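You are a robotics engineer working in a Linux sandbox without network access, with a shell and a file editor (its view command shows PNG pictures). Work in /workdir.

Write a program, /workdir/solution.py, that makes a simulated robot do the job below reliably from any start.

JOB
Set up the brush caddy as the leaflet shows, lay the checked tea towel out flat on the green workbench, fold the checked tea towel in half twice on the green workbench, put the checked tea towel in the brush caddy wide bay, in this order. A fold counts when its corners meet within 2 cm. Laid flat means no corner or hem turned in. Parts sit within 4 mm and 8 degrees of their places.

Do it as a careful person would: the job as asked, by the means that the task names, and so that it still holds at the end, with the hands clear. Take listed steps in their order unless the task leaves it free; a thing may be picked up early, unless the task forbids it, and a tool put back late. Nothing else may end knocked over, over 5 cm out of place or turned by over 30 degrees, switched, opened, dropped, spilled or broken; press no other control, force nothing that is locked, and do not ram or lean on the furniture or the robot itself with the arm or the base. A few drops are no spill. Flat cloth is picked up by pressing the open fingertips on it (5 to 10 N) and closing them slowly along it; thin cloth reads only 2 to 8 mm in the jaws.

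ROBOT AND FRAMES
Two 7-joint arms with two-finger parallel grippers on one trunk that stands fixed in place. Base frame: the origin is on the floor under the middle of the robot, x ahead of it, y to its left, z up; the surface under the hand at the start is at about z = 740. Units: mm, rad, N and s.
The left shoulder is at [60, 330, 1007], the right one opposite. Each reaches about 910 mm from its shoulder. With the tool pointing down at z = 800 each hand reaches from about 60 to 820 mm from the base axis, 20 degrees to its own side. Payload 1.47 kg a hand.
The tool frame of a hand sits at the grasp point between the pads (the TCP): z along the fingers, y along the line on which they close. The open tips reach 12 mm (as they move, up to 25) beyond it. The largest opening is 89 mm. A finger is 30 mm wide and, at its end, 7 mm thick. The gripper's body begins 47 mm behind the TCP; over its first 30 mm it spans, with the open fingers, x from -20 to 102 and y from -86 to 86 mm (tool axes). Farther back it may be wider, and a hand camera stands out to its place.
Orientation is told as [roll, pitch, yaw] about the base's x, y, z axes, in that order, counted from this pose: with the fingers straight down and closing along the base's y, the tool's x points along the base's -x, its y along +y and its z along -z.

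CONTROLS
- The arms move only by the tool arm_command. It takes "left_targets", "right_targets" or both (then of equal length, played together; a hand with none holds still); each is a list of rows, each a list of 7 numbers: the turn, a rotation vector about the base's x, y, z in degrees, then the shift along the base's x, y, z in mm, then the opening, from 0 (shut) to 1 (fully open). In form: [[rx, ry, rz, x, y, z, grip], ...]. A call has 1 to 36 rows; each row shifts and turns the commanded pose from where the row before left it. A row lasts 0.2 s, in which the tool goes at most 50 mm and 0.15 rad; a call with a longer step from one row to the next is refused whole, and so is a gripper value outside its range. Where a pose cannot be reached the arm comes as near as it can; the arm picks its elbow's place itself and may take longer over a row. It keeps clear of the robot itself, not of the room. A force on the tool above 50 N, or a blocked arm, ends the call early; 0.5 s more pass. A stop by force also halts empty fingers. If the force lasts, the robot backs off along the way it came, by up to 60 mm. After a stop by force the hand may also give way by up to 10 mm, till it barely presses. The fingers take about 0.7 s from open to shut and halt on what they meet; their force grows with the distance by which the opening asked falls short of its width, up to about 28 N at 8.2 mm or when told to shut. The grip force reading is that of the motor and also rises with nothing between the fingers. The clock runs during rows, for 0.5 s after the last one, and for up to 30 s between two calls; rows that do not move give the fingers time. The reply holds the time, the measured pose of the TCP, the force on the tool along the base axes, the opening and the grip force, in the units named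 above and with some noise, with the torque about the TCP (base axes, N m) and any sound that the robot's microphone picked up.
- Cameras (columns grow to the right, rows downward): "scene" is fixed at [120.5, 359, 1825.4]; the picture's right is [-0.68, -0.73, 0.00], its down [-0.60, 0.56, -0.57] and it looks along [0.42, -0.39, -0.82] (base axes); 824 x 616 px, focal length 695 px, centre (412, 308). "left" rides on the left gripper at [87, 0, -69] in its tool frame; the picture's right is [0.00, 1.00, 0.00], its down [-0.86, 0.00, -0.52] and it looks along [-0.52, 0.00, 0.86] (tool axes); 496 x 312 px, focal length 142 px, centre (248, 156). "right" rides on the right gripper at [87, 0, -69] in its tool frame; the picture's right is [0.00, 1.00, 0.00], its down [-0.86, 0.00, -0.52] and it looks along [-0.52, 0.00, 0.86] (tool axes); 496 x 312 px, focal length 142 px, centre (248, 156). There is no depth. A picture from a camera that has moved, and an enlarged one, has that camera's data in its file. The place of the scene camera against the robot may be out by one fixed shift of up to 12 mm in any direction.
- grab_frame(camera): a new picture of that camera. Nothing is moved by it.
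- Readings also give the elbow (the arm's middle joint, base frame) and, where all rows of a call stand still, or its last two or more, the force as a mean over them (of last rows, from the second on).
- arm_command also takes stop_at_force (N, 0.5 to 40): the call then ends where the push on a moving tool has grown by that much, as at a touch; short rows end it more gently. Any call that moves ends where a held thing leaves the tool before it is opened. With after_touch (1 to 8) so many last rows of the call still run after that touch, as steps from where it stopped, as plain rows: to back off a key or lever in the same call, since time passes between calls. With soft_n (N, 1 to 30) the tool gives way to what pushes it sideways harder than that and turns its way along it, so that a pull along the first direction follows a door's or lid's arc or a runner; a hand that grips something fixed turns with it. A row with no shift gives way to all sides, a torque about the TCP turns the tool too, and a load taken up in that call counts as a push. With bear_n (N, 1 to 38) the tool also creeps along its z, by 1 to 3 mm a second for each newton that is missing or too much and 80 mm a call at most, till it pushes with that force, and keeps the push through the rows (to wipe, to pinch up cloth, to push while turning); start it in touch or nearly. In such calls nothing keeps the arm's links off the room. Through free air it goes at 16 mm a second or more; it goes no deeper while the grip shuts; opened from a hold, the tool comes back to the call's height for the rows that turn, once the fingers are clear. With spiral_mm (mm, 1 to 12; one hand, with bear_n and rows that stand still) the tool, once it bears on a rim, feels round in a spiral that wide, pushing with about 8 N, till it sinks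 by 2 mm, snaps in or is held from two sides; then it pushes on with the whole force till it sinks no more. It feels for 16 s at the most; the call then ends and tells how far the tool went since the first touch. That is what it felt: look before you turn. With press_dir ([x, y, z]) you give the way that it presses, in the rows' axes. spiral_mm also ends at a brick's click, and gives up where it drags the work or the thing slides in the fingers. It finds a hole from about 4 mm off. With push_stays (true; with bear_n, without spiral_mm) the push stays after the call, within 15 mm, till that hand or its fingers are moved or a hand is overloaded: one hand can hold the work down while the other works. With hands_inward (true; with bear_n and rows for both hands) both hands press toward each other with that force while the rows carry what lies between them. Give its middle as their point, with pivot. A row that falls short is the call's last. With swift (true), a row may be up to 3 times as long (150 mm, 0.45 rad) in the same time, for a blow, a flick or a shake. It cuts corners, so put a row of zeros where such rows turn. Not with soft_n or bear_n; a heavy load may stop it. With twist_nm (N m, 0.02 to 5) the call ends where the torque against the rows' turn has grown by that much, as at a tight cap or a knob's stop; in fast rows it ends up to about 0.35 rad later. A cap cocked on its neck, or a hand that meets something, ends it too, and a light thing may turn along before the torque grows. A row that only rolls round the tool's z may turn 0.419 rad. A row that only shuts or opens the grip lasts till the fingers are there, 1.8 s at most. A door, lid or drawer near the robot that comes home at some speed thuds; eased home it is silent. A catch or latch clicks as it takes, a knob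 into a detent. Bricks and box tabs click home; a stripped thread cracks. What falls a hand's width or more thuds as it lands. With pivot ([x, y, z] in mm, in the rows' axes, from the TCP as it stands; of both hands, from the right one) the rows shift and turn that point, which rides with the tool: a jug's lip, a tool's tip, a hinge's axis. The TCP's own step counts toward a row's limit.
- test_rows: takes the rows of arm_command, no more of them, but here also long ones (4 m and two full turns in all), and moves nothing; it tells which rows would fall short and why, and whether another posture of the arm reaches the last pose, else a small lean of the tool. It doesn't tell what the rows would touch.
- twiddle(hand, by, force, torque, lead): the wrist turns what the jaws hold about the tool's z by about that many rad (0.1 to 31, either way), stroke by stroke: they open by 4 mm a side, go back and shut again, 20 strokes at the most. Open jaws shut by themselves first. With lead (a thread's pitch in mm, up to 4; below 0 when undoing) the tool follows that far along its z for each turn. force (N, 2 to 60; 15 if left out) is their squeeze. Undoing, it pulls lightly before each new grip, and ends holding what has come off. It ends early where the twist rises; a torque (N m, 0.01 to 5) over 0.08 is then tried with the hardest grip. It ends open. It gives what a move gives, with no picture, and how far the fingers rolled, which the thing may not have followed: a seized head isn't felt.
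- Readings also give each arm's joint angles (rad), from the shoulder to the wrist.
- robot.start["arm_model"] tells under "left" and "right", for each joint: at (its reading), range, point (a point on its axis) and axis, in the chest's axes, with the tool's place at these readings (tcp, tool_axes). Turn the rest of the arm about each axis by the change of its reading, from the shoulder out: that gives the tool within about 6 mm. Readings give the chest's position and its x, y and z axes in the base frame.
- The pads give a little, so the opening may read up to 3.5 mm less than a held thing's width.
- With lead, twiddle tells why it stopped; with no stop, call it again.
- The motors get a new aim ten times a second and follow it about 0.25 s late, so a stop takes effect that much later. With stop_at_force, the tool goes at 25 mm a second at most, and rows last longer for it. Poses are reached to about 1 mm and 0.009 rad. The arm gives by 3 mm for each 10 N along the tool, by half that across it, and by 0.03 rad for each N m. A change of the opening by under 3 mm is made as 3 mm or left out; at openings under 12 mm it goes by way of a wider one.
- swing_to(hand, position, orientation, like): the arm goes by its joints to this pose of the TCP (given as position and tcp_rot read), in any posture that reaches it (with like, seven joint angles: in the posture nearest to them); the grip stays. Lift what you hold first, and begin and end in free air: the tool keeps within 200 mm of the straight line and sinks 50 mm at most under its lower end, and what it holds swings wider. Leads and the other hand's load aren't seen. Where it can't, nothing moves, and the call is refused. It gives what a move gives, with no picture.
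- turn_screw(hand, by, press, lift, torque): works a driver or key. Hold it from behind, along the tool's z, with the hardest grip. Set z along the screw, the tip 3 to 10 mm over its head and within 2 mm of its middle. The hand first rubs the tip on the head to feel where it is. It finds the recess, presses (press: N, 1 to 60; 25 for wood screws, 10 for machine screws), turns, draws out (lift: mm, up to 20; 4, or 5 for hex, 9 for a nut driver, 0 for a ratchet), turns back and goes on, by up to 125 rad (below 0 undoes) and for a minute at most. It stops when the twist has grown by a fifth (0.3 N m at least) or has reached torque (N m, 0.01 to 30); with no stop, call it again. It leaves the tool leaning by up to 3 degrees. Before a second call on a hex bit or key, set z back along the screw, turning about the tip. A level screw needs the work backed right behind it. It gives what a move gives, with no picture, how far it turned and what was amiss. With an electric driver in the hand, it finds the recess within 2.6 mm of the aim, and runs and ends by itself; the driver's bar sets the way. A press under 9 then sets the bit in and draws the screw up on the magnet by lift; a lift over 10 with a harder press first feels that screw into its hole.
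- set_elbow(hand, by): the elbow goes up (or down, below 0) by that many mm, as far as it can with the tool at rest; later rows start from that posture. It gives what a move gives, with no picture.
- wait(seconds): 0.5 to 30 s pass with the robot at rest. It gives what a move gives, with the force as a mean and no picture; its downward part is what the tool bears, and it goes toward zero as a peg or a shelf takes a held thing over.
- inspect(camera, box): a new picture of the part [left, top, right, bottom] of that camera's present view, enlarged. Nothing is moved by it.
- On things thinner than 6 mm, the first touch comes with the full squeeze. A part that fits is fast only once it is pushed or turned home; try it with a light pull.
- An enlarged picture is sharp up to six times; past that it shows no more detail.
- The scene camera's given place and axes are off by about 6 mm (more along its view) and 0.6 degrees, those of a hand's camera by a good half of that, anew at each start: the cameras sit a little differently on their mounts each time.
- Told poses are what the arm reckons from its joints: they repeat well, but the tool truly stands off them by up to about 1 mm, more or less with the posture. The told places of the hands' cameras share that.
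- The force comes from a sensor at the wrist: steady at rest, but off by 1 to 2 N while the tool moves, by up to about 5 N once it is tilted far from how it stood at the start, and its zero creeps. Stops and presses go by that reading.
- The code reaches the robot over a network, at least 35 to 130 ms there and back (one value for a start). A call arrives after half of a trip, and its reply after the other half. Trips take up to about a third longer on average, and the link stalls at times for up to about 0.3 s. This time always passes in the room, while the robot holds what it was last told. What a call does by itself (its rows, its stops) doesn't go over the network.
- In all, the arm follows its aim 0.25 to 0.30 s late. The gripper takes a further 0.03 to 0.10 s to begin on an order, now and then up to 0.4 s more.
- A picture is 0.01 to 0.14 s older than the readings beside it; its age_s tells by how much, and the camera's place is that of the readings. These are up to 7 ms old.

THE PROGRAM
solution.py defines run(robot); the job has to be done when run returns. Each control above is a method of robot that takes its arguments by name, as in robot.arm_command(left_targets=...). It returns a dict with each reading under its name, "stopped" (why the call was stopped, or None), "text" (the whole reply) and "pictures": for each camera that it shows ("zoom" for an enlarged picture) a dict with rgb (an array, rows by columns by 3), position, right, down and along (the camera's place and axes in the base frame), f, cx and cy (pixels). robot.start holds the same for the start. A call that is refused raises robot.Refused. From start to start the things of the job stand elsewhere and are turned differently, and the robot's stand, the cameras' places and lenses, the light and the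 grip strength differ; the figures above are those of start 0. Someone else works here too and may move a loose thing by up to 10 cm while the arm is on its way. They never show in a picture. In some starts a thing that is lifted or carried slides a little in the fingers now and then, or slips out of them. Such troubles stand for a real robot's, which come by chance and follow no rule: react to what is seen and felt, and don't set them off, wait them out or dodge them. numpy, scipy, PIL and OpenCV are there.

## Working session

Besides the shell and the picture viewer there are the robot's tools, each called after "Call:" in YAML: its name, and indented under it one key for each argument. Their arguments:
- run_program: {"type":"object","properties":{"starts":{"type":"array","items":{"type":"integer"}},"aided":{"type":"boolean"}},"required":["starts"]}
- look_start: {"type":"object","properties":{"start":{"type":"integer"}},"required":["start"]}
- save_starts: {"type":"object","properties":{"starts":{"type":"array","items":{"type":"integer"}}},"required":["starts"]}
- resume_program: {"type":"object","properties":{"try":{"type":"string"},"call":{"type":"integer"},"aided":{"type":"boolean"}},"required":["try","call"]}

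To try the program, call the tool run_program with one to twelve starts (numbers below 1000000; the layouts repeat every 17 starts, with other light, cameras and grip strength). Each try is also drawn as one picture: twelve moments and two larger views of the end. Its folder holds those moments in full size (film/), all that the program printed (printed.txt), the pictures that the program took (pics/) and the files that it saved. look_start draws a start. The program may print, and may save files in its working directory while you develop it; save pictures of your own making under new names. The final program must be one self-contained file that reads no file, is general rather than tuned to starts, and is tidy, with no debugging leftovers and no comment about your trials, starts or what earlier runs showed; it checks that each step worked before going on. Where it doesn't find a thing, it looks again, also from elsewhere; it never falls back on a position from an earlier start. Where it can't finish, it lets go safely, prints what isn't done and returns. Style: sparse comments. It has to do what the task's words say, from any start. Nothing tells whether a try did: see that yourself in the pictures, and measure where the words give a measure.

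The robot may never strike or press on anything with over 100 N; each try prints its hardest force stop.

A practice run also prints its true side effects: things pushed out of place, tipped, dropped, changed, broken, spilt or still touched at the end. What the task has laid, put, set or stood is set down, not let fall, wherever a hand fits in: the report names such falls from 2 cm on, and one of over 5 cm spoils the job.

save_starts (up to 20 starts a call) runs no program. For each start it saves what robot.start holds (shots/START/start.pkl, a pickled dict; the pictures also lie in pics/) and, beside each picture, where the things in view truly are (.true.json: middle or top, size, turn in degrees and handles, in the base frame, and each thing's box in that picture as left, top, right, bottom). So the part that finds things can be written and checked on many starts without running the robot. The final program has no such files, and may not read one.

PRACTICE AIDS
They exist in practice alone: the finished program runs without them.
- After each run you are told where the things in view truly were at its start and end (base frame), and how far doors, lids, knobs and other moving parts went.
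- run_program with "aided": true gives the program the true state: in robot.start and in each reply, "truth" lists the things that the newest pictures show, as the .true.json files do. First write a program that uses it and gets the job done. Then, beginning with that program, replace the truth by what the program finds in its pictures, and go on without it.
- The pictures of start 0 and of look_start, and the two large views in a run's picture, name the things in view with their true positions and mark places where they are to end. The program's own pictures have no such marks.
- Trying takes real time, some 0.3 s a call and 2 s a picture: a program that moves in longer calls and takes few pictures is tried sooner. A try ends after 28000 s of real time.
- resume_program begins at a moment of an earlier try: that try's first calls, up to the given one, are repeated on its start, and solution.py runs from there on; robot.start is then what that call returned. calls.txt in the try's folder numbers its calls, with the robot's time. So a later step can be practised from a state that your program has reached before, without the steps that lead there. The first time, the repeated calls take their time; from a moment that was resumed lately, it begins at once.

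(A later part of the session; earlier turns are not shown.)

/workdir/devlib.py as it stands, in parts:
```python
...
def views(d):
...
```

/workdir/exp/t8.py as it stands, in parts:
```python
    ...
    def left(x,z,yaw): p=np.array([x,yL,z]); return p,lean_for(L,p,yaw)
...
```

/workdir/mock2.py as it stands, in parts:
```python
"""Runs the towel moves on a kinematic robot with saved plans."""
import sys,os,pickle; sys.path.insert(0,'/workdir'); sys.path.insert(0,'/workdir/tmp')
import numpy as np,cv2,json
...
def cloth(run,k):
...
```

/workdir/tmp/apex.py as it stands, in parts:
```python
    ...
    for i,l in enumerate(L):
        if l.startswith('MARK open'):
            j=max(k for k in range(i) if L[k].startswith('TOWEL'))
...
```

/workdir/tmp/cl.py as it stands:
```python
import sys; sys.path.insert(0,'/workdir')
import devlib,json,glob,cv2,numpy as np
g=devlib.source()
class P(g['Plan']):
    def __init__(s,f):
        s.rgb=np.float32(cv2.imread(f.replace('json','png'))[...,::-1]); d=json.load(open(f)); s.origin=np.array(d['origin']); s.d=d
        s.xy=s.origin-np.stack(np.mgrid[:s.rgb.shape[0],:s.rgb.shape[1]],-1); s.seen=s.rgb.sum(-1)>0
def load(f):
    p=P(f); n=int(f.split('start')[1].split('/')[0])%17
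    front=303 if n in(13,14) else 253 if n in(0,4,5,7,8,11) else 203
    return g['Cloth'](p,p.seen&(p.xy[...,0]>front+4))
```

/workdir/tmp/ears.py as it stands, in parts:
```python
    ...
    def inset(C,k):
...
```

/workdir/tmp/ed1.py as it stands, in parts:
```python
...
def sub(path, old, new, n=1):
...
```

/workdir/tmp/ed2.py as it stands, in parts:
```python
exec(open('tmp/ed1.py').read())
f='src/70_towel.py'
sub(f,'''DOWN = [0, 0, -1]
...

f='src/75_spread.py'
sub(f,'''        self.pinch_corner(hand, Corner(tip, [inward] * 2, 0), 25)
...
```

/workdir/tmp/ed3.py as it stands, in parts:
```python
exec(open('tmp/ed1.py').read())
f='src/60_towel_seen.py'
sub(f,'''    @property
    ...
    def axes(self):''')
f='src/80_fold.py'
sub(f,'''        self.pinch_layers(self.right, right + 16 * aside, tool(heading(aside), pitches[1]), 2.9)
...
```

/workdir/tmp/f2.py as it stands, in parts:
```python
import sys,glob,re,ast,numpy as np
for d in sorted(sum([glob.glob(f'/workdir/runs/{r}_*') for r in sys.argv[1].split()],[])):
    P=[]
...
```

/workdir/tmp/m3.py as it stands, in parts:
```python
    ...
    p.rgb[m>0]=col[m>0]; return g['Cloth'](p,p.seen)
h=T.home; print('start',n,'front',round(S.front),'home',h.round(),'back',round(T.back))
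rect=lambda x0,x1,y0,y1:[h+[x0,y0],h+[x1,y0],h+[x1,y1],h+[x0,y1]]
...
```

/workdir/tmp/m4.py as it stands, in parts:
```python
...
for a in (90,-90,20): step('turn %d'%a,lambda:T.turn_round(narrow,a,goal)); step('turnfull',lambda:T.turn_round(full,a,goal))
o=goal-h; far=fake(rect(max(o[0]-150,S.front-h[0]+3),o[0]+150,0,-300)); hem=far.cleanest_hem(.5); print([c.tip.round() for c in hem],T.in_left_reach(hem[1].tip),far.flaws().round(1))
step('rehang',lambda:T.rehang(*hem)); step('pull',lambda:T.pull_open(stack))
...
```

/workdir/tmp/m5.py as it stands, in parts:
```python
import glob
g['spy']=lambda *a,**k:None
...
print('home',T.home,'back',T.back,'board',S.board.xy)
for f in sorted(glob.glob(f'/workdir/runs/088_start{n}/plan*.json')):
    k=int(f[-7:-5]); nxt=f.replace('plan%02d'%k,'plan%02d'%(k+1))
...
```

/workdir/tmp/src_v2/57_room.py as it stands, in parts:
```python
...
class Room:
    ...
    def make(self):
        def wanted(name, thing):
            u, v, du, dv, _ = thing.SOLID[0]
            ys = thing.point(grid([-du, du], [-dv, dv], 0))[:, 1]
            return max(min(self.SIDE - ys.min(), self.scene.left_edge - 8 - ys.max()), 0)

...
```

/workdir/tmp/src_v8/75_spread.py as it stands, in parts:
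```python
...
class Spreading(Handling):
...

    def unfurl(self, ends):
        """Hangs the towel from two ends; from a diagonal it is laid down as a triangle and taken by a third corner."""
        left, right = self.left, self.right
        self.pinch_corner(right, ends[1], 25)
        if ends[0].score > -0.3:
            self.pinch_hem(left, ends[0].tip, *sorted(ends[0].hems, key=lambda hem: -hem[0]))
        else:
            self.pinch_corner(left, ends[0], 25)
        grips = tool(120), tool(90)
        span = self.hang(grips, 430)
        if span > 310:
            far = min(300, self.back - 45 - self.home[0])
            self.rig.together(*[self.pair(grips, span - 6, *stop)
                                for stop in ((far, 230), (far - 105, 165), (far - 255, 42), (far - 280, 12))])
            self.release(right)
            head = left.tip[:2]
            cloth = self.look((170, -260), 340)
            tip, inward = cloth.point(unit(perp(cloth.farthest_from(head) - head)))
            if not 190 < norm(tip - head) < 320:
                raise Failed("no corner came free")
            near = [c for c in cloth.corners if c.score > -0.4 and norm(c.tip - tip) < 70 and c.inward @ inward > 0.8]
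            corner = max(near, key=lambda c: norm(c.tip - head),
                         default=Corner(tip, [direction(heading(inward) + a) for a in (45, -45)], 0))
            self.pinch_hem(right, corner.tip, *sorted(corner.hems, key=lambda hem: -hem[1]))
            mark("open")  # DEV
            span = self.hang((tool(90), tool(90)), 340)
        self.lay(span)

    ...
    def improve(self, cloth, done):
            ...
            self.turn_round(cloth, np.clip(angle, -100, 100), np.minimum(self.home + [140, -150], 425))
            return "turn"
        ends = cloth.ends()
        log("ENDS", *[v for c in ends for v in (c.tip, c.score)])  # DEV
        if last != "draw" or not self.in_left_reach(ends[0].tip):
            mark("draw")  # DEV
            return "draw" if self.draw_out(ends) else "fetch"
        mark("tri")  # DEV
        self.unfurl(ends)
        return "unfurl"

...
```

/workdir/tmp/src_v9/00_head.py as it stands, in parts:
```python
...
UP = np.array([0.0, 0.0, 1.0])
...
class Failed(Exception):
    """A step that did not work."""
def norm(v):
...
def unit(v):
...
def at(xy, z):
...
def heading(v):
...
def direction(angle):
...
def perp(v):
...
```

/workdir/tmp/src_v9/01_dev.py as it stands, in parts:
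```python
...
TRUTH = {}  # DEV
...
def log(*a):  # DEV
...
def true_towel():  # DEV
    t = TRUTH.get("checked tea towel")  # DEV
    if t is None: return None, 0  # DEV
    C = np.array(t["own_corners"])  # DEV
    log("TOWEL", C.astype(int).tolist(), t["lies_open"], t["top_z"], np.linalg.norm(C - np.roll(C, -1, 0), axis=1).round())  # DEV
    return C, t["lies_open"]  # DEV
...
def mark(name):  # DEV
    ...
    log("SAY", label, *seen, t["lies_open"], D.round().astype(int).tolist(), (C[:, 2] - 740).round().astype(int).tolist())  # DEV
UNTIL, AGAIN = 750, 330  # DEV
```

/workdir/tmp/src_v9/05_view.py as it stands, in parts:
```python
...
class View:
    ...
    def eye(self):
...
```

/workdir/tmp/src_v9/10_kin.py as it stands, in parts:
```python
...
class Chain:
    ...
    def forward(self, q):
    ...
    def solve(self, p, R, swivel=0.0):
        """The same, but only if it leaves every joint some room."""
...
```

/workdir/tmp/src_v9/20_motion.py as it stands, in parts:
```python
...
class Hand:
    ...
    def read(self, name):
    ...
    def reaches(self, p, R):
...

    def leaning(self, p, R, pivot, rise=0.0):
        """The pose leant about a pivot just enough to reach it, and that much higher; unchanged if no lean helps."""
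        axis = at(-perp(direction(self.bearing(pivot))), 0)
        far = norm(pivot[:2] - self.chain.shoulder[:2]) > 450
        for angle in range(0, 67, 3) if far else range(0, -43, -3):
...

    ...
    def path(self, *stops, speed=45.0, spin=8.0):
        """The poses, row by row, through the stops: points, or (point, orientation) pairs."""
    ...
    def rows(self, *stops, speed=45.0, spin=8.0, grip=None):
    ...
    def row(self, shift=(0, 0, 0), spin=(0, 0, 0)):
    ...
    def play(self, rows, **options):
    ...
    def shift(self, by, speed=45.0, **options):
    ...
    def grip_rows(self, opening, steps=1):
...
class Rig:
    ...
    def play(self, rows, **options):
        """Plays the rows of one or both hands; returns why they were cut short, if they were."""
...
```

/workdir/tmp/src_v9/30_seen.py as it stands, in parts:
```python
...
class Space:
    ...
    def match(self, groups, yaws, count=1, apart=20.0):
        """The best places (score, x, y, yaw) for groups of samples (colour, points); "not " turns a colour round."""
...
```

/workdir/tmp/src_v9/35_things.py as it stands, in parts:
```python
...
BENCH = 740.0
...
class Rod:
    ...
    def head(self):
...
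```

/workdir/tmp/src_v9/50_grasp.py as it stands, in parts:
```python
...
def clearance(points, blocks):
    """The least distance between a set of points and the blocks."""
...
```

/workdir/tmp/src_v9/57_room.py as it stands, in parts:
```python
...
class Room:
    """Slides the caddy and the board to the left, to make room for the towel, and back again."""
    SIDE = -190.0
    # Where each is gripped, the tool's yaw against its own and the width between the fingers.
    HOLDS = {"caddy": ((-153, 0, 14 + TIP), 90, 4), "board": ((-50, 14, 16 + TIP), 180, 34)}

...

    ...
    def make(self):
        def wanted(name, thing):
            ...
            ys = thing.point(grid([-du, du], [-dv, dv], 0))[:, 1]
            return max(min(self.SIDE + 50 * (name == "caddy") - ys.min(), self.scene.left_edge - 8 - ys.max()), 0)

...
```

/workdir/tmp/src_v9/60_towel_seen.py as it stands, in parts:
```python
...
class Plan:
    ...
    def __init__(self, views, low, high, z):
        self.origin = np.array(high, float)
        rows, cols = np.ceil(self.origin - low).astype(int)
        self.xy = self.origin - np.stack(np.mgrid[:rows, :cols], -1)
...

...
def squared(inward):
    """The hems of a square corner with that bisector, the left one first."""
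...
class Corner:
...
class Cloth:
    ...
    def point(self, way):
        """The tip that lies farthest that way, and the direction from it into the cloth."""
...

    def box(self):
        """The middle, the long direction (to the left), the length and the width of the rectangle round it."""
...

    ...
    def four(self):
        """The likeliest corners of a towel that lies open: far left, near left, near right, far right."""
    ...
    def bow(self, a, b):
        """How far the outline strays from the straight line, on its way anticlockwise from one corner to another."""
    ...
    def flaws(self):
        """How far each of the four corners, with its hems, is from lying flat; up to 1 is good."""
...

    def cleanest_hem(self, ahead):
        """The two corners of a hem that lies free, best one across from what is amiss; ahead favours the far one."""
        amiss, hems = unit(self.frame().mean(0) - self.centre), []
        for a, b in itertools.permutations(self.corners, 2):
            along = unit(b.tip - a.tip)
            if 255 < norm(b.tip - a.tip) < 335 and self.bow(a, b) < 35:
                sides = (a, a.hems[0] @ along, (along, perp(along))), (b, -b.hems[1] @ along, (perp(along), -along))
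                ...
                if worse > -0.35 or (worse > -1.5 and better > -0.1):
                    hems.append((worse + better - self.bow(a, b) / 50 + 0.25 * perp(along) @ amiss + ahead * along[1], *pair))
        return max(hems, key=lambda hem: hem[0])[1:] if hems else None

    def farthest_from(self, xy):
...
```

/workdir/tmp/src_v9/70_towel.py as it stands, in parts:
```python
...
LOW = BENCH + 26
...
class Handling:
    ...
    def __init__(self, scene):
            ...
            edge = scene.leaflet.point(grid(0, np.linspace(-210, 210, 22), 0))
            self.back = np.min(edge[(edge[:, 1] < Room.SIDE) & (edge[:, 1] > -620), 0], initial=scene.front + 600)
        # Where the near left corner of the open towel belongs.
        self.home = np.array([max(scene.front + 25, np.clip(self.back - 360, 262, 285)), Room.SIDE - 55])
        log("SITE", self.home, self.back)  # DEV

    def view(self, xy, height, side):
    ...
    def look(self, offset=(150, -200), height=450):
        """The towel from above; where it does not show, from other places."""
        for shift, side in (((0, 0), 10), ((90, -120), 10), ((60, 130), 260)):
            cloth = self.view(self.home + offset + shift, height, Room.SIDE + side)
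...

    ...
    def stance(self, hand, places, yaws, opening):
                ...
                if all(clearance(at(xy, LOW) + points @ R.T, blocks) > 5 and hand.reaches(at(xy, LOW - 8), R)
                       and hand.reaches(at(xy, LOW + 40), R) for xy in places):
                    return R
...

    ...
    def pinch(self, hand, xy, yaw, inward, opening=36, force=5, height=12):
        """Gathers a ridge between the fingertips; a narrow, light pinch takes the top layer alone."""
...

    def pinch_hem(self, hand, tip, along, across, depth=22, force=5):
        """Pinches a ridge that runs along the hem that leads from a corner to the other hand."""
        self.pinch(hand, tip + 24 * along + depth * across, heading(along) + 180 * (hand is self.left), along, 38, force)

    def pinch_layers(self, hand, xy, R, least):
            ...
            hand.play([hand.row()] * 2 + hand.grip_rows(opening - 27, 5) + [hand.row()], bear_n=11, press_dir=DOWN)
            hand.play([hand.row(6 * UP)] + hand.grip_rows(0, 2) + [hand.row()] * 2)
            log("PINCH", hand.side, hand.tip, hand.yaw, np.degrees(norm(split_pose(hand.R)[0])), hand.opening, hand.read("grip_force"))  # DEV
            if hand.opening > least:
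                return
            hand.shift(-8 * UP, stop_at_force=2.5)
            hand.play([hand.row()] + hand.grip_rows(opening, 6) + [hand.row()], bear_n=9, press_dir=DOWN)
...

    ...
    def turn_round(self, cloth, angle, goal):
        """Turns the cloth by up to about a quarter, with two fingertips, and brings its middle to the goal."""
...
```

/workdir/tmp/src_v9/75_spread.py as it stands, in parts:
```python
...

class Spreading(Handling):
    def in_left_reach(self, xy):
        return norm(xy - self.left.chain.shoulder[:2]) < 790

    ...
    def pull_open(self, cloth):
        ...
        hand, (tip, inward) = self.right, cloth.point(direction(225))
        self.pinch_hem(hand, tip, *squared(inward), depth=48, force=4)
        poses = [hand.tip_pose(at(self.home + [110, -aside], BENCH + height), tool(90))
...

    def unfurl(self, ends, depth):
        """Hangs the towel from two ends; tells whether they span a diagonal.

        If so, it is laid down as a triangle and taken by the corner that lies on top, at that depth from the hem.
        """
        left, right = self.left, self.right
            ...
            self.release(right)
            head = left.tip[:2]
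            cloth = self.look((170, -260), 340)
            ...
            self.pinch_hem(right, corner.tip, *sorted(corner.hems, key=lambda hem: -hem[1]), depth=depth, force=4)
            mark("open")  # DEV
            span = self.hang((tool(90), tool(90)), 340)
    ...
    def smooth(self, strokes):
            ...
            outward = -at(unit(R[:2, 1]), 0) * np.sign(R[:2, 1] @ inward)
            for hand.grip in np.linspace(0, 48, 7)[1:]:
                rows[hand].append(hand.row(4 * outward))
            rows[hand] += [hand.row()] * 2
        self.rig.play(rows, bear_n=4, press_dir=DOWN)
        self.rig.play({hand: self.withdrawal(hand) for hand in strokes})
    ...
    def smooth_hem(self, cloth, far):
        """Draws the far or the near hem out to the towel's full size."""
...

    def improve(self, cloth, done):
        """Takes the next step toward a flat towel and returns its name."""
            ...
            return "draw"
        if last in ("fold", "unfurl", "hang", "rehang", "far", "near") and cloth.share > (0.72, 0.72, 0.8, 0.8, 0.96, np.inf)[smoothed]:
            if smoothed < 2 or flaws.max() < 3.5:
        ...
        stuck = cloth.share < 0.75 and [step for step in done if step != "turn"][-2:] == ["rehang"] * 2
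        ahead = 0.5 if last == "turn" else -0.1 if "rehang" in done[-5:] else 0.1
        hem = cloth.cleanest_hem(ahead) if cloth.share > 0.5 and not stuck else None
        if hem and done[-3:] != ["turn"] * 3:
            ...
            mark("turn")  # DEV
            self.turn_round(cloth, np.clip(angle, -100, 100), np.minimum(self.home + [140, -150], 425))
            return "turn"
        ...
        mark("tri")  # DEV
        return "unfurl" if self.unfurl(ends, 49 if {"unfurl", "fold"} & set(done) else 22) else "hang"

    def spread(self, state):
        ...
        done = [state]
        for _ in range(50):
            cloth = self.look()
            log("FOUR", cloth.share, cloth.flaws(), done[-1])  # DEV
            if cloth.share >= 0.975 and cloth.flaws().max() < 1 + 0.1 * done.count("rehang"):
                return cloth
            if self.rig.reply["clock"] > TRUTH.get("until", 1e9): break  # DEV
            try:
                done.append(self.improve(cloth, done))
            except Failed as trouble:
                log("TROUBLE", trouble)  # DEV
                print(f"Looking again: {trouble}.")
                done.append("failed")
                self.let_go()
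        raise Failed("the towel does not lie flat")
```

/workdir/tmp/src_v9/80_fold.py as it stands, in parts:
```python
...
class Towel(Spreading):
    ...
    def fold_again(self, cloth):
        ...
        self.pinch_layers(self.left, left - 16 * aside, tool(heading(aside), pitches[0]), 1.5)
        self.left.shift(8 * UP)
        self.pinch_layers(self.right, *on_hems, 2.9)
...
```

```bash
cd /workdir && grep -h '^SAY flat' runs/08[4-8]_*/log.txt | cut -c1-150 | head -30; cat > tmp/ed9.py <<'E'
exec(open('tmp/ed1.py').read())
S,T,V,F,R,M='src/75_spread.py','src/70_towel.py','src/60_towel_seen.py','src/80_fold.py','src/57_room.py','src/20_motion.py'
# room
sub(R,'''    SIDE = -190.0
''','''    SIDE = -140.0
''')
sub(R,'self.SIDE + 50 * (name == "caddy") - ys.min()','self.SIDE - ys.min()')
sub(T,'edge[:, 1] < Room.SIDE)','edge[:, 1] < Room.SIDE - 50)')
sub(T,'Room.SIDE - 55])','Room.SIDE - 105])')
sub(T,'(((0, 0), 10), ((90, -120), 10), ((60, 130), 260))','(((0, 0), -20), ((90, -120), -20), ((60, 130), 210))')
# forearm
sub(M,'''    def leaning(self''','''    def forearm_gap(self, p, R, blocks):
        joints = self.chain.forward(self.chain.solve(p, R))[2]
        return clearance(np.linspace(joints[3], joints[5], 12), blocks)

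    def leaning(self''')
sub(T,'''                       and hand.reaches(at(xy, LOW + 40), R) for xy in places):''','''                       and hand.reaches(at(xy, LOW + 40), R) and hand.forearm_gap(at(xy, LOW - 8), R, blocks) > 60 for xy in places):''')
# apex
sub(T,'''    def pinch_hem(self, hand, tip, along, across, depth=22, force=5):
        """Pinches a ridge that runs along the hem that leads from a corner to the other hand."""
        self.pinch(hand, tip + 24 * along + depth * across,''','''    def pinch_hem(self, hand, tip, along, across, inset=(24, 22), force=5):
        """Pinches a ridge that runs along the hem that leads from a corner to the other hand."""
        self.pinch(hand, tip + inset[0] * along + inset[1] * across,''')
sub(S,'*squared(inward), depth=48, force=4)','*squared(inward), inset=(24, 48), force=4)')
sub(S,'''    def unfurl(self, ends, depth):
        """Hangs the towel from two ends; tells whether they span a diagonal.

        If so, it is laid down as a triangle and taken by the corner that lies on top, at that depth from the hem.
        """''','''    def unfurl(self, ends):
        """Hangs the towel from two ends; tells whether they span a diagonal.

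        If so, it is laid down as a triangle and taken by the corner that lies on top.
        """''')
t=open(S).read(); a=t.index('            head = left.tip[:2]'); b=t.index('            mark("open")')
open(S,'w').write(t[:a]+'''            corner = self.look((170, -260), 340).apex(left.tip[:2])
            self.pinch_hem(right, corner.tip, *sorted(corner.hems, key=lambda hem: -hem[1]), inset=(10, 22), force=4)
'''+t[b:])
sub(S,'self.unfurl(ends, 49 if {"unfurl", "fold"} & set(done) else 22)','self.unfurl(ends)')
sub(V,'''    def box(self):''','''    def apex(self, head):
        """Of the two corners at the top of a triangle, the one that is farther from its head."""
        end = self.farthest_from(head)
        (tip, inward), (other, _) = (self.point(direction(heading(end - head) + angle)) for angle in (68, 57))
        if not 190 < norm(tip - head) < 320:
            raise Failed("no corner came free")
        if norm(other - head) < 325 and norm(other - tip) < 60:
            tip = other
        near = [c for c in self.corners if c.score > -0.4 and norm(c.tip - tip) < 70 and c.inward @ inward > 0.8]
        guess = Corner(tip, squared(unit(head - tip) + unit(end - tip)), 0)
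        return max(near + [guess], key=lambda c: norm(c.tip - head) - 8 * (c is guess))

    def box(self):''')
# hem choice
sub(V,'''    def cleanest_hem(self, ahead):
        """The two corners of a hem that lies free, best one across from what is amiss; ahead favours the far one."""''','''    def cleanest_hem(self, favoured):
        """The two corners of a hem that lies free, best one across from what is amiss and that runs the favoured way."""''')
sub(V,'''            along = unit(b.tip - a.tip)
            if 255 < norm(b.tip - a.tip) < 335 and self.bow(a, b) < 35:''','''            along, length = unit(b.tip - a.tip), norm(b.tip - a.tip)
            if 225 < length < 335 and self.bow(a, b) < 35:''')
sub(V,'''                    hems.append((worse + better - self.bow(a, b) / 50 + 0.25 * perp(along) @ amiss + ahead * along[1], *pair))''','''                    clean = worse + better - self.bow(a, b) / 50 - max(295 - length, 0) / 100
                    hems.append((clean + 0.25 * perp(along) @ amiss + along @ favoured, *pair))''')
sub(S,'''        ahead = 0.5 if last == "turn" else -0.1 if "rehang" in done[-5:] else 0.1
        hem = cloth.cleanest_hem(ahead)''','''        favoured = self.turned_hem if last == "turn" else np.array([0, -0.1 if "rehang" in done[-5:] else 0.1])
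        hem = cloth.cleanest_hem(favoured)''')
sub(S,'''            self.turn_round(cloth, np.clip(angle, -100, 100), np''','''            self.turned_hem = direction(90 - angle + np.clip(angle, -100, 100))
            self.turn_round(cloth, np.clip(angle, -100, 100), np''')
sub(S,'''class Spreading(Handling):
''','''PATIENCE = 3600


class Spreading(Handling):
    turned_hem = None

''')
# flat
sub(V,'''    def cleanest_hem(''','''    def is_flat(self, slack):
        sides = self.sides()
        return (self.share >= 0.975 and self.flaws().max() < 1 + 0.1 * slack and sides.min() > 285 - slack
                and max(sides[::2].min(), sides[1::2].min()) > 303 - slack)

    def cleanest_hem(''')
sub(S,'''            if cloth.share >= 0.975 and cloth.flaws().max() < 1 + 0.1 * done.count("rehang"):
                return cloth
            if self.rig.reply["clock"] > TRUTH.get("until", 1e9): break  # DEV
            try:
                done.append(self.improve(cloth, done))
''','''            if self.rig.reply["clock"] > TRUTH.get("until", 1e9): break  # DEV
            try:
                if not cloth.is_flat(done.count("rehang")):
                    done.append(self.improve(cloth, done))
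                    continue
                heights = self.corner_heights(cloth)
                if heights.max() < 13 + 2 * done.count("press"):
                    return cloth
                mark("press")  # DEV
                done.append("press")
                self.smooth_hem(cloth, heights.argmax() in (0, 3))
''')
sub(S,'        for _ in range(50):\n            cloth = self.look()','        while self.rig.reply["clock"] < PATIENCE:\n            cloth = self.look()')
sub(S,'("fold", "unfurl", "hang", "rehang", "far", "near")','("fold", "unfurl", "hang", "rehang", "far", "near", "press")')
sub(S,'''    def improve(self''','''    def corner_heights(self, cloth):
        """How far the four corners stand above the bench, from their shift in a second view."""
        other, heights = self.look((150, 30), 400), []
        for a, b in zip(cloth.four(), other.four()):
            slant = (a.tip - other.plan.eye[:2]) / (other.plan.eye[2] - BENCH) - (a.tip - cloth.plan.eye[:2]) / (cloth.plan.eye[2] - BENCH)
            heights.append((b.tip - a.tip) @ slant / max(slant @ slant, 0.1))
        log("HEIGHTS", np.array(heights), [c.score for c in other.four()], np.array([c.tip for c in cloth.four()]))  # DEV
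        return np.array(heights) - np.sort(heights)[:2].mean() + 4

    def improve(self''')
sub(V,'        self.origin = np.array(high, float)\n','        self.origin, self.eye = np.array(high, float), views[0].position\n')
sub(S,'''            for hand.grip in np.linspace(0, 48, 7)[1:]:
                rows[hand].append(hand.row(4 * outward))
            rows[hand] += [hand.row()] * 2
''','''            for hand.grip, rest in zip(range(8, 49, 8), (0, 0, 6, 0, 4, 2)):
                rows[hand] += [hand.row(4 * outward)] + [hand.row()] * rest
''')
# layers
sub(T,'''            hand.play([hand.row(6 * UP)] + hand.grip_rows(0, 2) + [hand.row()] * 2)
''','''            hand.play([hand.row(6 * UP)] + hand.grip_rows(0, 2) + [hand.row()] * 2 + [hand.row(4 * UP)] + [hand.row()] * 2)
''')
sub(T,'''            if hand.opening > least:
                return
            hand.shift(-8 * UP, stop''','''            if least < hand.opening < 8:
                return
            hand.shift(-12 * UP, stop''')
sub(F,'self.left.shift(8 * UP)','self.left.shift(4 * UP)')
E
python3 tmp/ed9.py && grep -n "class View" -A22 src/05_view.py && python3 build.py
```

```text
SAY flat 0.98 [295, 432, 307, 310, 422, 296] [6, 11, 1, 1]
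SAY flat 0.99 [296, 430, 313, 318, 432, 291] [1, 1, 4, 3]
SAY flat 1.0 [298, 436, 311, 317, 425, 292] [1, 1, 4, 1]
SAY flat 0.99 [291, 424, 309, 316, 430, 291] [1, 1, 1, 5]
SAY flat 0.99 [293, 431, 314, 316, 428, 291] [1, 1, 4, 5]
SAY flat 0.99 [296, 434, 316, 312, 429, 294] [2, 4, 3, 4]
SAY flat 0.99 [292, 427, 314, 316, 431, 291] [4, 1, 4, 1]
SAY flat [320.0, 299.0] [275.0, 319.0, 304.0, 310.0] 0.97 [280, 421, 311, 314, 431, 299] [1, 9, 5, 1]
SAY flat [322.0, 297.0] [292.0, 318.0, 296.0, 318.0] 1.0 [291, 430, 311, 314, 426, 293] [7, 1, 1, 9]
SAY flat [321.0, 297.0] [315.0, 297.0, 305.0, 291.0] 0.98 [287, 433, 314, 308, 420, 298] [11, 2, 1, 1]
SAY flat [321.0, 298.0] [297.0, 320.0, 288.0, 317.0] 0.99 [297, 432, 312, 318, 427, 288] [1, 1, 3, 1]
SAY flat [318.0, 298.0] [290.0, 313.0, 297.0, 314.0] 0.99 [292, 435, 316, 317, 429, 294] [1, 1, 4, 9]
SAY flat [320.0, 297.0] [292.0, 319.0, 296.0, 312.0] 0.99 [298, 433, 314, 317, 432, 295] [1, 1, 1, 1]
SAY flat [324.0, 296.0] [296.0, 319.0, 290.0, 313.0] 0.98 [285, 433, 315, 306, 412, 290] [1, 19, 2, 1]
SAY flat [322.0, 296.0] [289.0, 315.0, 293.0, 315.0] 0.99 [295, 437, 317, 316, 429, 297] [1, 5, 1, 3]
SAY flat [322.0, 296.0] [293.0, 321.0, 295.0, 313.0] 0.99 [290, 426, 318, 309, 427, 289] [1, 1, 1, 1]
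SAY flat [317.0, 300.0] [300.0, 293.0, 318.0, 295.0] 0.97 [294, 424, 293, 313, 411, 283] [1, 9, 5, 23]
18:class View:
19-    """A picture with the geometry of its camera."""
20-
21-    def __init__(self, data, lens=None):
22-        self.rgb = np.ascontiguousarray(data["rgb"])
23-        self.smooth = cv2.GaussianBlur(np.float32(self.rgb), (0, 0), 0.8)
24-        self.level = cv2.blur(self.smooth, (9, 9)) + 8
25-        self.height, self.width = self.rgb.shape[:2]
26-        self.f, self.centre = float(data["f"]), np.array([data["cx"], data["cy"]], float) - 0.5
27-        u, _, vt = np.linalg.svd(np.array([data["right"], data["down"], data["along"]], float).T)
28-        self.told = np.array(data["position"], float), u @ vt
29-        self.lens = lens or Lens()
30-        self.maps, self.hidden = {}, None
31-
32-    @property
33-    def eye(self):
34-        return self.told[0] + self.told[1] @ self.lens.error[3:]
35-
36-    @property
37-    def axes(self):
38-        return self.told[1] @ cv2.Rodrigues(self.lens.error[:3])[0]
39-
40-    def project(self, points):
2611 lines
```

```bash
cd /workdir && sed -i 's/views\[0\].position/views[0].eye/' src/60_towel_seen.py && python3 build.py && cat > tmp/apex2.py <<'E'
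import sys; sys.path.insert(0,'/workdir/tmp')
from cl import *
import re,ast
for d in sorted(sum([glob.glob(f'/workdir/runs/{r}_*') for r in sys.argv[1].split()],[])):
    L=open(d+'/log.txt').read().split('\n'); k=0
    for i,l in enumerate(L):
        if l.startswith('TOWEL'): k+=1
        if l.startswith('MARK open'):
            j=max(q for q in range(i) if L[q].startswith('TOWEL'))
            C=np.array(ast.literal_eval(L[j][6:L[j].index(']]')+2]),float)
            fs=[f for f in glob.glob(d+'/plan*.json') if json.load(open(f))['truth'] and np.abs(np.array(json.load(open(f))['truth']['own_corners'])-C).max()<1.01]
            if not fs: continue
            c=load(fs[0]); m=[re.match(r'   \. \S+ \S+ l \d+ (\[.*?\])',x) for x in L[:j]]; head=np.array(ast.literal_eval([x for x in m if x][-1][1]))[:2]
            try: a=c.apex(head)
            except Exception as e: print(d[-13:],e); continue
            h=np.argmax(C[:,1]); al,ac=sorted(a.hems,key=lambda hem:-hem[1]); p=a.tip+10*al+22*ac
            out=[(int(q),np.linalg.solve(np.array([al,ac]).T,p-C[q,:2]).round().astype(int).tolist(),int(C[q,2]-740)) for q in ((h+1)%4,(h+3)%4)]
            print(d.split('/')[-1],fs[0][-7:-5],'score %.2f'%a.score,out,'hems',round(g['heading'](al)),round(g['heading'](ac)))
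E
python3 tmp/apex2.py "084 085 086 087 088"; for s in 68 70 82; do python3 mock2.py $s tmp/m5.py | grep far; done
```

```text
2611 lines
4 far [('right', [567.0, -551.0], 127, [620.0, -547.0], 'pitch 0'), ('left', [551.0, -229.0], -112, [620.0, -225.0], 'FAIL'), ('right', [551.0, -229.0], -112, [620.0, -225.0], 'FAIL'), ('right', [567.0, -551.0], 127, [620.0, -547.0], 'pitch 0')]
6 far [('right', [615.0, -532.0], 151, [620.0, -526.0], 'pitch 0'), ('left', [531.0, -227.0], -116, [559.0, -220.0], 'FAIL'), ('right', [531.0, -227.0], -116, [559.0, -220.0], 'FAIL'), ('right', [615.0, -532.0], 151, [620.0, -526.0], 'pitch 0')]
14 far [('right', [567.0, -547.0], 131, [620.0, -542.0], 'pitch 0'), ('left', [564.0, -226.0], -139, [614.0, -223.0], 'FAIL'), ('right', [564.0, -226.0], -139, [614.0, -223.0], 'FAIL'), ('right', [567.0, -547.0], 131, [620.0, -542.0], 'pitch 0')]
4 far [('right', [541.0, -520.0], 136, [590.0, -550.0], 'pitch 0'), ('left', [546.0, -240.0], -122, [590.0, -236.0], 'pitch 15')]
16 far [('right', [541.0, -531.0], 143, [590.0, -523.0], 'pitch 0'), ('left', [551.0, -238.0], -107, [569.0, -221.0], 'pitch 15')]
21 far [('right', [548.0, -510.0], 141, [590.0, -527.0], 'pitch 0'), ('left', [546.0, -226.0], -138, [590.0, -213.0], 'FAIL'), ('right', [546.0, -226.0], -138, [590.0, -213.0], 'pitch 45'), ('right', [548.0, -510.0], 141, [590.0, -527.0], 'pitch 0')]
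9 far [('right', [624.0, -557.0], 135, [660.0, -566.0], 'pitch 0'), ('left', [603.0, -241.0], -128, [660.0, -237.0], 'pitch 30')]
13 far [('right', [608.0, -513.0], 139, [651.0, -526.0], 'pitch 0'), ('left', [590.0, -230.0], -148, [660.0, -212.0], 'FAIL'), ('right', [590.0, -230.0], -148, [660.0, -212.0], 'FAIL'), ('right', [608.0, -513.0], 139, [651.0, -526.0], 'pitch 0')]
18 far [('right', [607.0, -521.0], 137, [658.0, -524.0], 'pitch 0'), ('left', [573.0, -226.0], -128, [649.0, -210.0], 'FAIL'), ('right', [573.0, -226.0], -128, [649.0, -210.0], 'FAIL'), ('right', [607.0, -521.0], 137, [658.0, -524.0], 'pitch 0')]
20 far [('right', [655.0, -534.0], 151, [660.0, -543.0], 'pitch 0'), ('left', [603.0, -243.0], -130, [629.0, -231.0], 'pitch 21')]
21 far [('right', [667.0, -530.0], 143, [667.0, -537.0], 'pitch 0'), ('left', [626.0, -235.0], -130, [658.0, -224.0], 'pitch 26')]Traceback (most recent call last):
  File "/workdir/tmp/apex2.py", line 2, in <module>
    from cl import *
  File "/workdir/tmp/cl.py", line 3, in <module>
    g=devlib.source()
  File "/workdir/devlib.py", line 18, in source
    exec(compile(open(f).read(),f,'exec'),g)
    ~~~~^^^^^^^^^^^^^^^^^^^^^^^^^^^^^^^^^^^^
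  File "/workdir/src/90_main.py", line 39, in <module>
    @guard  # DEV
     ^^^^^
NameError: name 'guard' is not defined. Did you mean: 'Board'?
```

```bash
cd /workdir && cat devlib.py | sed -n 10,22p; sed -i "s/^    for f in sorted(glob/    g.setdefault('guard',lambda f:f)\n    for f in sorted(glob/" devlib.py; python3 tmp/apex2.py "084 085 086 087 088"; sed -i 's/^import glob$/import glob; S.board.xy=S.board.xy+[0,50]/' tmp/m5.py; for s in 68 70 81 82; do python3 mock2.py $s tmp/m5.py | grep far; done
```

```text
    if len(files)==len(out):
        for v,f in zip(out,files): v['file']=f
    return out
import numpy as np,cv2
def source(*names):
    g={}
    for f in sorted(glob.glob('/workdir/src/*.py')):
        if '01_dev' in f: continue
        exec(compile(open(f).read(),f,'exec'),g)
    g['log']=lambda *a:None
    return g
def load(g,v,mount=None):
    d=dict(v['data']); d['rgb']=cv2.imread(v['file'])[...,::-1]
087_start1 03 score 0.00 [(1, [-2, 42], 18), (3, [-29, -10], 1)] hems 136 -134
087_start10 04 score 0.36 [(1, [-38, 49], 11), (3, [11, 23], 2)] hems 123 -142
087_start10 13 score 0.00 [(1, [-40, 55], 1), (3, [-5, 30], 1)] hems 126 -144
087_start10 16 score 0.00 [(1, [-33, 51], 1), (3, [-6, 31], 1)] hems 131 -139
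087_start11 04 score 0.00 [(1, [-12, 44], 8), (3, [9, 28], 1)] hems 131 -139
087_start12 03 score 0.29 [(1, [-58, 18], 1), (3, [11, 22], 1)] hems 130 -131
087_start13 04 score 0.30 [(1, [-65, 23], 1), (3, [11, 23], 1)] hems 122 -138
087_start16 03 score 0.34 [(1, [11, 21], 4), (3, [2, -104], 3)] hems 151 -115
087_start16 06 score 0.00 [(1, [3, 19], 1), (3, [-88, -72], 1)] hems 134 -136
087_start16 09 score 0.00 [(1, [-3, 21], 1), (3, [-45, -76], 13)] hems 129 -141
087_start16 12 score 0.00 [(1, [-4, 22], 1), (3, [-45, -94], 1)] hems 132 -138
087_start16 16 score 0.00 [(1, [3, 40], 1), (3, [-38, -102], 1)] hems 134 -136
087_start2 03 score 0.38 [(1, [9, 21], 4), (3, [22, -67], 6)] hems 140 -126
087_start4 04 score 0.25 [(1, [9, 19], 14), (3, [-47, -33], 1)] hems 131 -131
087_start5 04 score 0.07 [(1, [-17, 26], 3), (3, [10, 24], 1)] hems 121 -134
087_start7 03 score 0.38 [(1, [10, 20], 12), (3, [-24, -127], 1)] hems 144 -120
087_start8 03 score 0.30 [(1, [-15, -5], 1), (3, [10, 22], 1)] hems 123 -136
087_start9 04 score 0.00 [(1, [-12, 42], 6), (3, [11, 26], 1)] hems 131 -139
087_start9 07 score 0.00 [(1, [-2, 22], 1), (3, [19, -20], 2)] hems 141 -129
087_start9 10 score 0.00 [(1, [-19, 58], 1), (3, [12, 23], 1)] hems 131 -139
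087_start9 13 score 0.00 [(1, [-11, 74], 1), (3, [11, 23], 1)] hems 131 -139
088_start68 03 score 0.42 [(1, [-45, 19], 1), (3, [13, 22], 1)] hems 131 -136
088_start68 22 score 0.00 [(1, [-11, 48], 1), (3, [-4, 28], 1)] hems 130 -140
088_start69 03 score 0.39 [(1, [10, 22], 8), (3, [-109, -122], 2)] hems 135 -130
088_start70 03 score 0.00 [(1, [-15, 69], 4), (3, [9, 25], 1)] hems 131 -139
088_start71 03 score -0.15 [(1, [-17, 32], 5), (3, [9, 24], 1)] hems 116 -133
088_start73 04 score 0.37 [(1, [-33, 21], 1), (3, [10, 21], 1)] hems 126 -139
088_start74 03 score 0.36 [(1, [-51, 42], 11), (3, [9, 23], 1)] hems 120 -140
088_start78 04 score -0.01 [(1, [-23, 50], 9), (3, [10, 24], 1)] hems 117 -139
088_start78 07 score 0.23 [(1, [-28, 50], 1), (3, [7, 23], 2)] hems 121 -147
088_start78 10 score 0.10 [(1, [-42, 18], 1), (3, [9, 23], 1)] hems 117 -141
088_start78 13 score 0.33 [(1, [-36, 15], 1), (3, [7, 23], 1)] hems 122 -145
088_start79 04 score 0.33 [(1, [10, 21], 10), (3, [-34, -37], 1)] hems 137 -126
088_start81 04 score 0.36 [(1, [-63, 27], 2), (3, [10, 22], 1)] hems 122 -139
088_start82 04 score 0.31 [(1, [-27, 23], 1), (3, [10, 24], 1)] hems 128 -135
088_start82 08 score 0.17 [(1, [-65, -5], 1), (3, [9, 21], 1)] hems 132 -134
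088_start83 03 score 0.27 [(1, [9, 18], 15), (3, [-49, -78], 1)] hems 132 -129
088_start84 03 score 0.30 [(1, [-29, 48], 1), (3, [10, 22], 1)] hems 120 -140
088_start84 06 score 0.29 [(1, [-28, 44], 1), (3, [10, 22], 4)] hems 125 -138
088_start84 09 score 0.42 [(1, [-26, 44], 1), (3, [9, 22], 7)] hems 124 -142
088_start84 12 score 0.48 [(1, [-26, 44], 1), (3, [10, 22], 6)] hems 128 -141
088_start84 15 score 0.42 [(1, [-24, 42], 1), (3, [9, 21], 7)] hems 127 -139
088_start84 18 score 0.00 [(1, [-19, 51], 1), (3, [9, 24], 9)] hems 131 -139
4 far [('right', [567.0, -551.0], 127, [620.0, -547.0], 'pitch 0'), ('left', [551.0, -229.0], -112, [620.0, -225.0], 'pitch 21')]
6 far [('right', [615.0, -532.0], 151, [620.0, -526.0], 'pitch 0'), ('left', [531.0, -227.0], -116, [559.0, -220.0], 'pitch 9')]
14 far [('right', [567.0, -547.0], 131, [620.0, -542.0], 'pitch 0'), ('left', [564.0, -226.0], -139, [614.0, -223.0], 'pitch 18')]
4 far [('right', [541.0, -520.0], 136, [590.0, -550.0], 'pitch 0'), ('left', [546.0, -240.0], -122, [590.0, -236.0], 'pitch 15')]
16 far [('right', [541.0, -531.0], 143, [590.0, -523.0], 'pitch 0'), ('left', [551.0, -238.0], -107, [569.0, -221.0], 'pitch 15')]
21 far [('right', [548.0, -510.0], 141, [590.0, -527.0], 'pitch 0'), ('left', [546.0, -226.0], -138, [590.0, -213.0], 'pitch 9')]
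8 far [('right', [617.0, -535.0], 145, [660.0, -546.0], 'pitch 0'), ('left', [598.0, -221.0], -114, [660.0, -225.0], 'pitch 26')]
18 far [('right', [606.0, -520.0], 140, [653.0, -523.0], 'pitch 0'), ('left', [595.0, -219.0], -122, [651.0, -209.0], 'pitch 21')]
9 far [('right', [624.0, -557.0], 135, [660.0, -566.0], 'pitch 0'), ('left', [603.0, -241.0], -128, [660.0, -237.0], 'pitch 30')]
13 far [('right', [608.0, -513.0], 139, [651.0, -526.0], 'pitch 0'), ('left', [590.0, -230.0], -148, [660.0, -212.0], 'pitch 24')]
18 far [('right', [607.0, -521.0], 137, [658.0, -524.0], 'pitch 0'), ('left', [573.0, -226.0], -128, [649.0, -210.0], 'pitch 21')]
20 far [('right', [655.0, -534.0], 151, [660.0, -543.0], 'pitch 0'), ('left', [603.0, -243.0], -130, [629.0, -231.0], 'pitch 21')]
21 far [('right', [667.0, -530.0], 143, [667.0, -537.0], 'pitch 0'), ('left', [626.0, -235.0], -130, [658.0, -224.0], 'pitch 26')]
```

```bash
cd /workdir && sed -i 's/^UNTIL, AGAIN = 750, 330/UNTIL, AGAIN = 950, 330/' src/01_dev.py && python3 build.py && sed -i 's/cleanest_hem(.5)/cleanest_hem(np.array([0,.5]))/' tmp/m4.py && sed -i 's/^h=T.home;/S.board.xy=S.board.xy+[0,50]; h=T.home;/' tmp/m3.py && for s in 68 70 81 84; do python3 mock2.py $s tmp/m4.py 2>&1 | tail -32 | cut -c1-200 | grep -v ' ok '; done
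```

```text
2611 lines
start 68 front 249 home [ 285. -245.] back 676
[array([ 575., -545.]), array([ 575., -245.])] True [0.2 0.2 0.2 0.2]
least gap 26.63 bad 0 of 43 ['PINCH right [553.0, -521.0, 742.5] 89.98 0.0 2.0 0.1', 'PINCH left [553.0, -285.6, 744.5] 90.01 24.0 2.0 0.1', 'PINCH right [343.0, -456.0, 742.5] 90.0 0.0 2.0 0.1', 'PIN
start 70 front 210 home [ 265. -245.] back 625
[array([ 555., -545.]), array([ 555., -245.])] True [0.2 0.2 0.2 0.2]
least gap 26.63 bad 0 of 44 ['PINCH right [532.7, -521.0, 742.5] 89.98 0.0 2.0 0.2', 'PINCH left [532.7, -283.3, 743.7] 90.01 18.0 2.0 0.0', 'PINCH right [322.7, -445.3, 742.8] 90.0 9.0 2.0 0.2', 'PIN
start 81 front 300 home [ 325. -245.] back 734
[array([ 575., -545.]), array([ 575., -245.])] True [0.2 0.2 0.2 0.2]
least gap 26.63 bad 0 of 42 ['PINCH right [553.0, -521.0, 742.5] 89.98 0.0 2.0 0.1', 'PINCH left [553.0, -285.6, 744.5] 90.01 24.0 2.0 0.1', 'PINCH right [383.0, -456.0, 742.5] 90.0 0.0 2.0 0.1', 'PIN
start 84 front 201 home [ 285. -245.] back 664
[array([ 575., -545.]), array([ 575., -245.])] True [0.2 0.2 0.2 0.2]
least gap 26.63 bad 0 of 46 ['PINCH right [553.0, -521.0, 742.5] 89.98 0.0 2.0 0.0', 'PINCH left [553.0, -285.6, 744.5] 90.01 24.0 2.0 0.0', 'PINCH right [343.0, -456.0, 742.5] 90.0 0.0 2.0 0.0', 'PIN
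```

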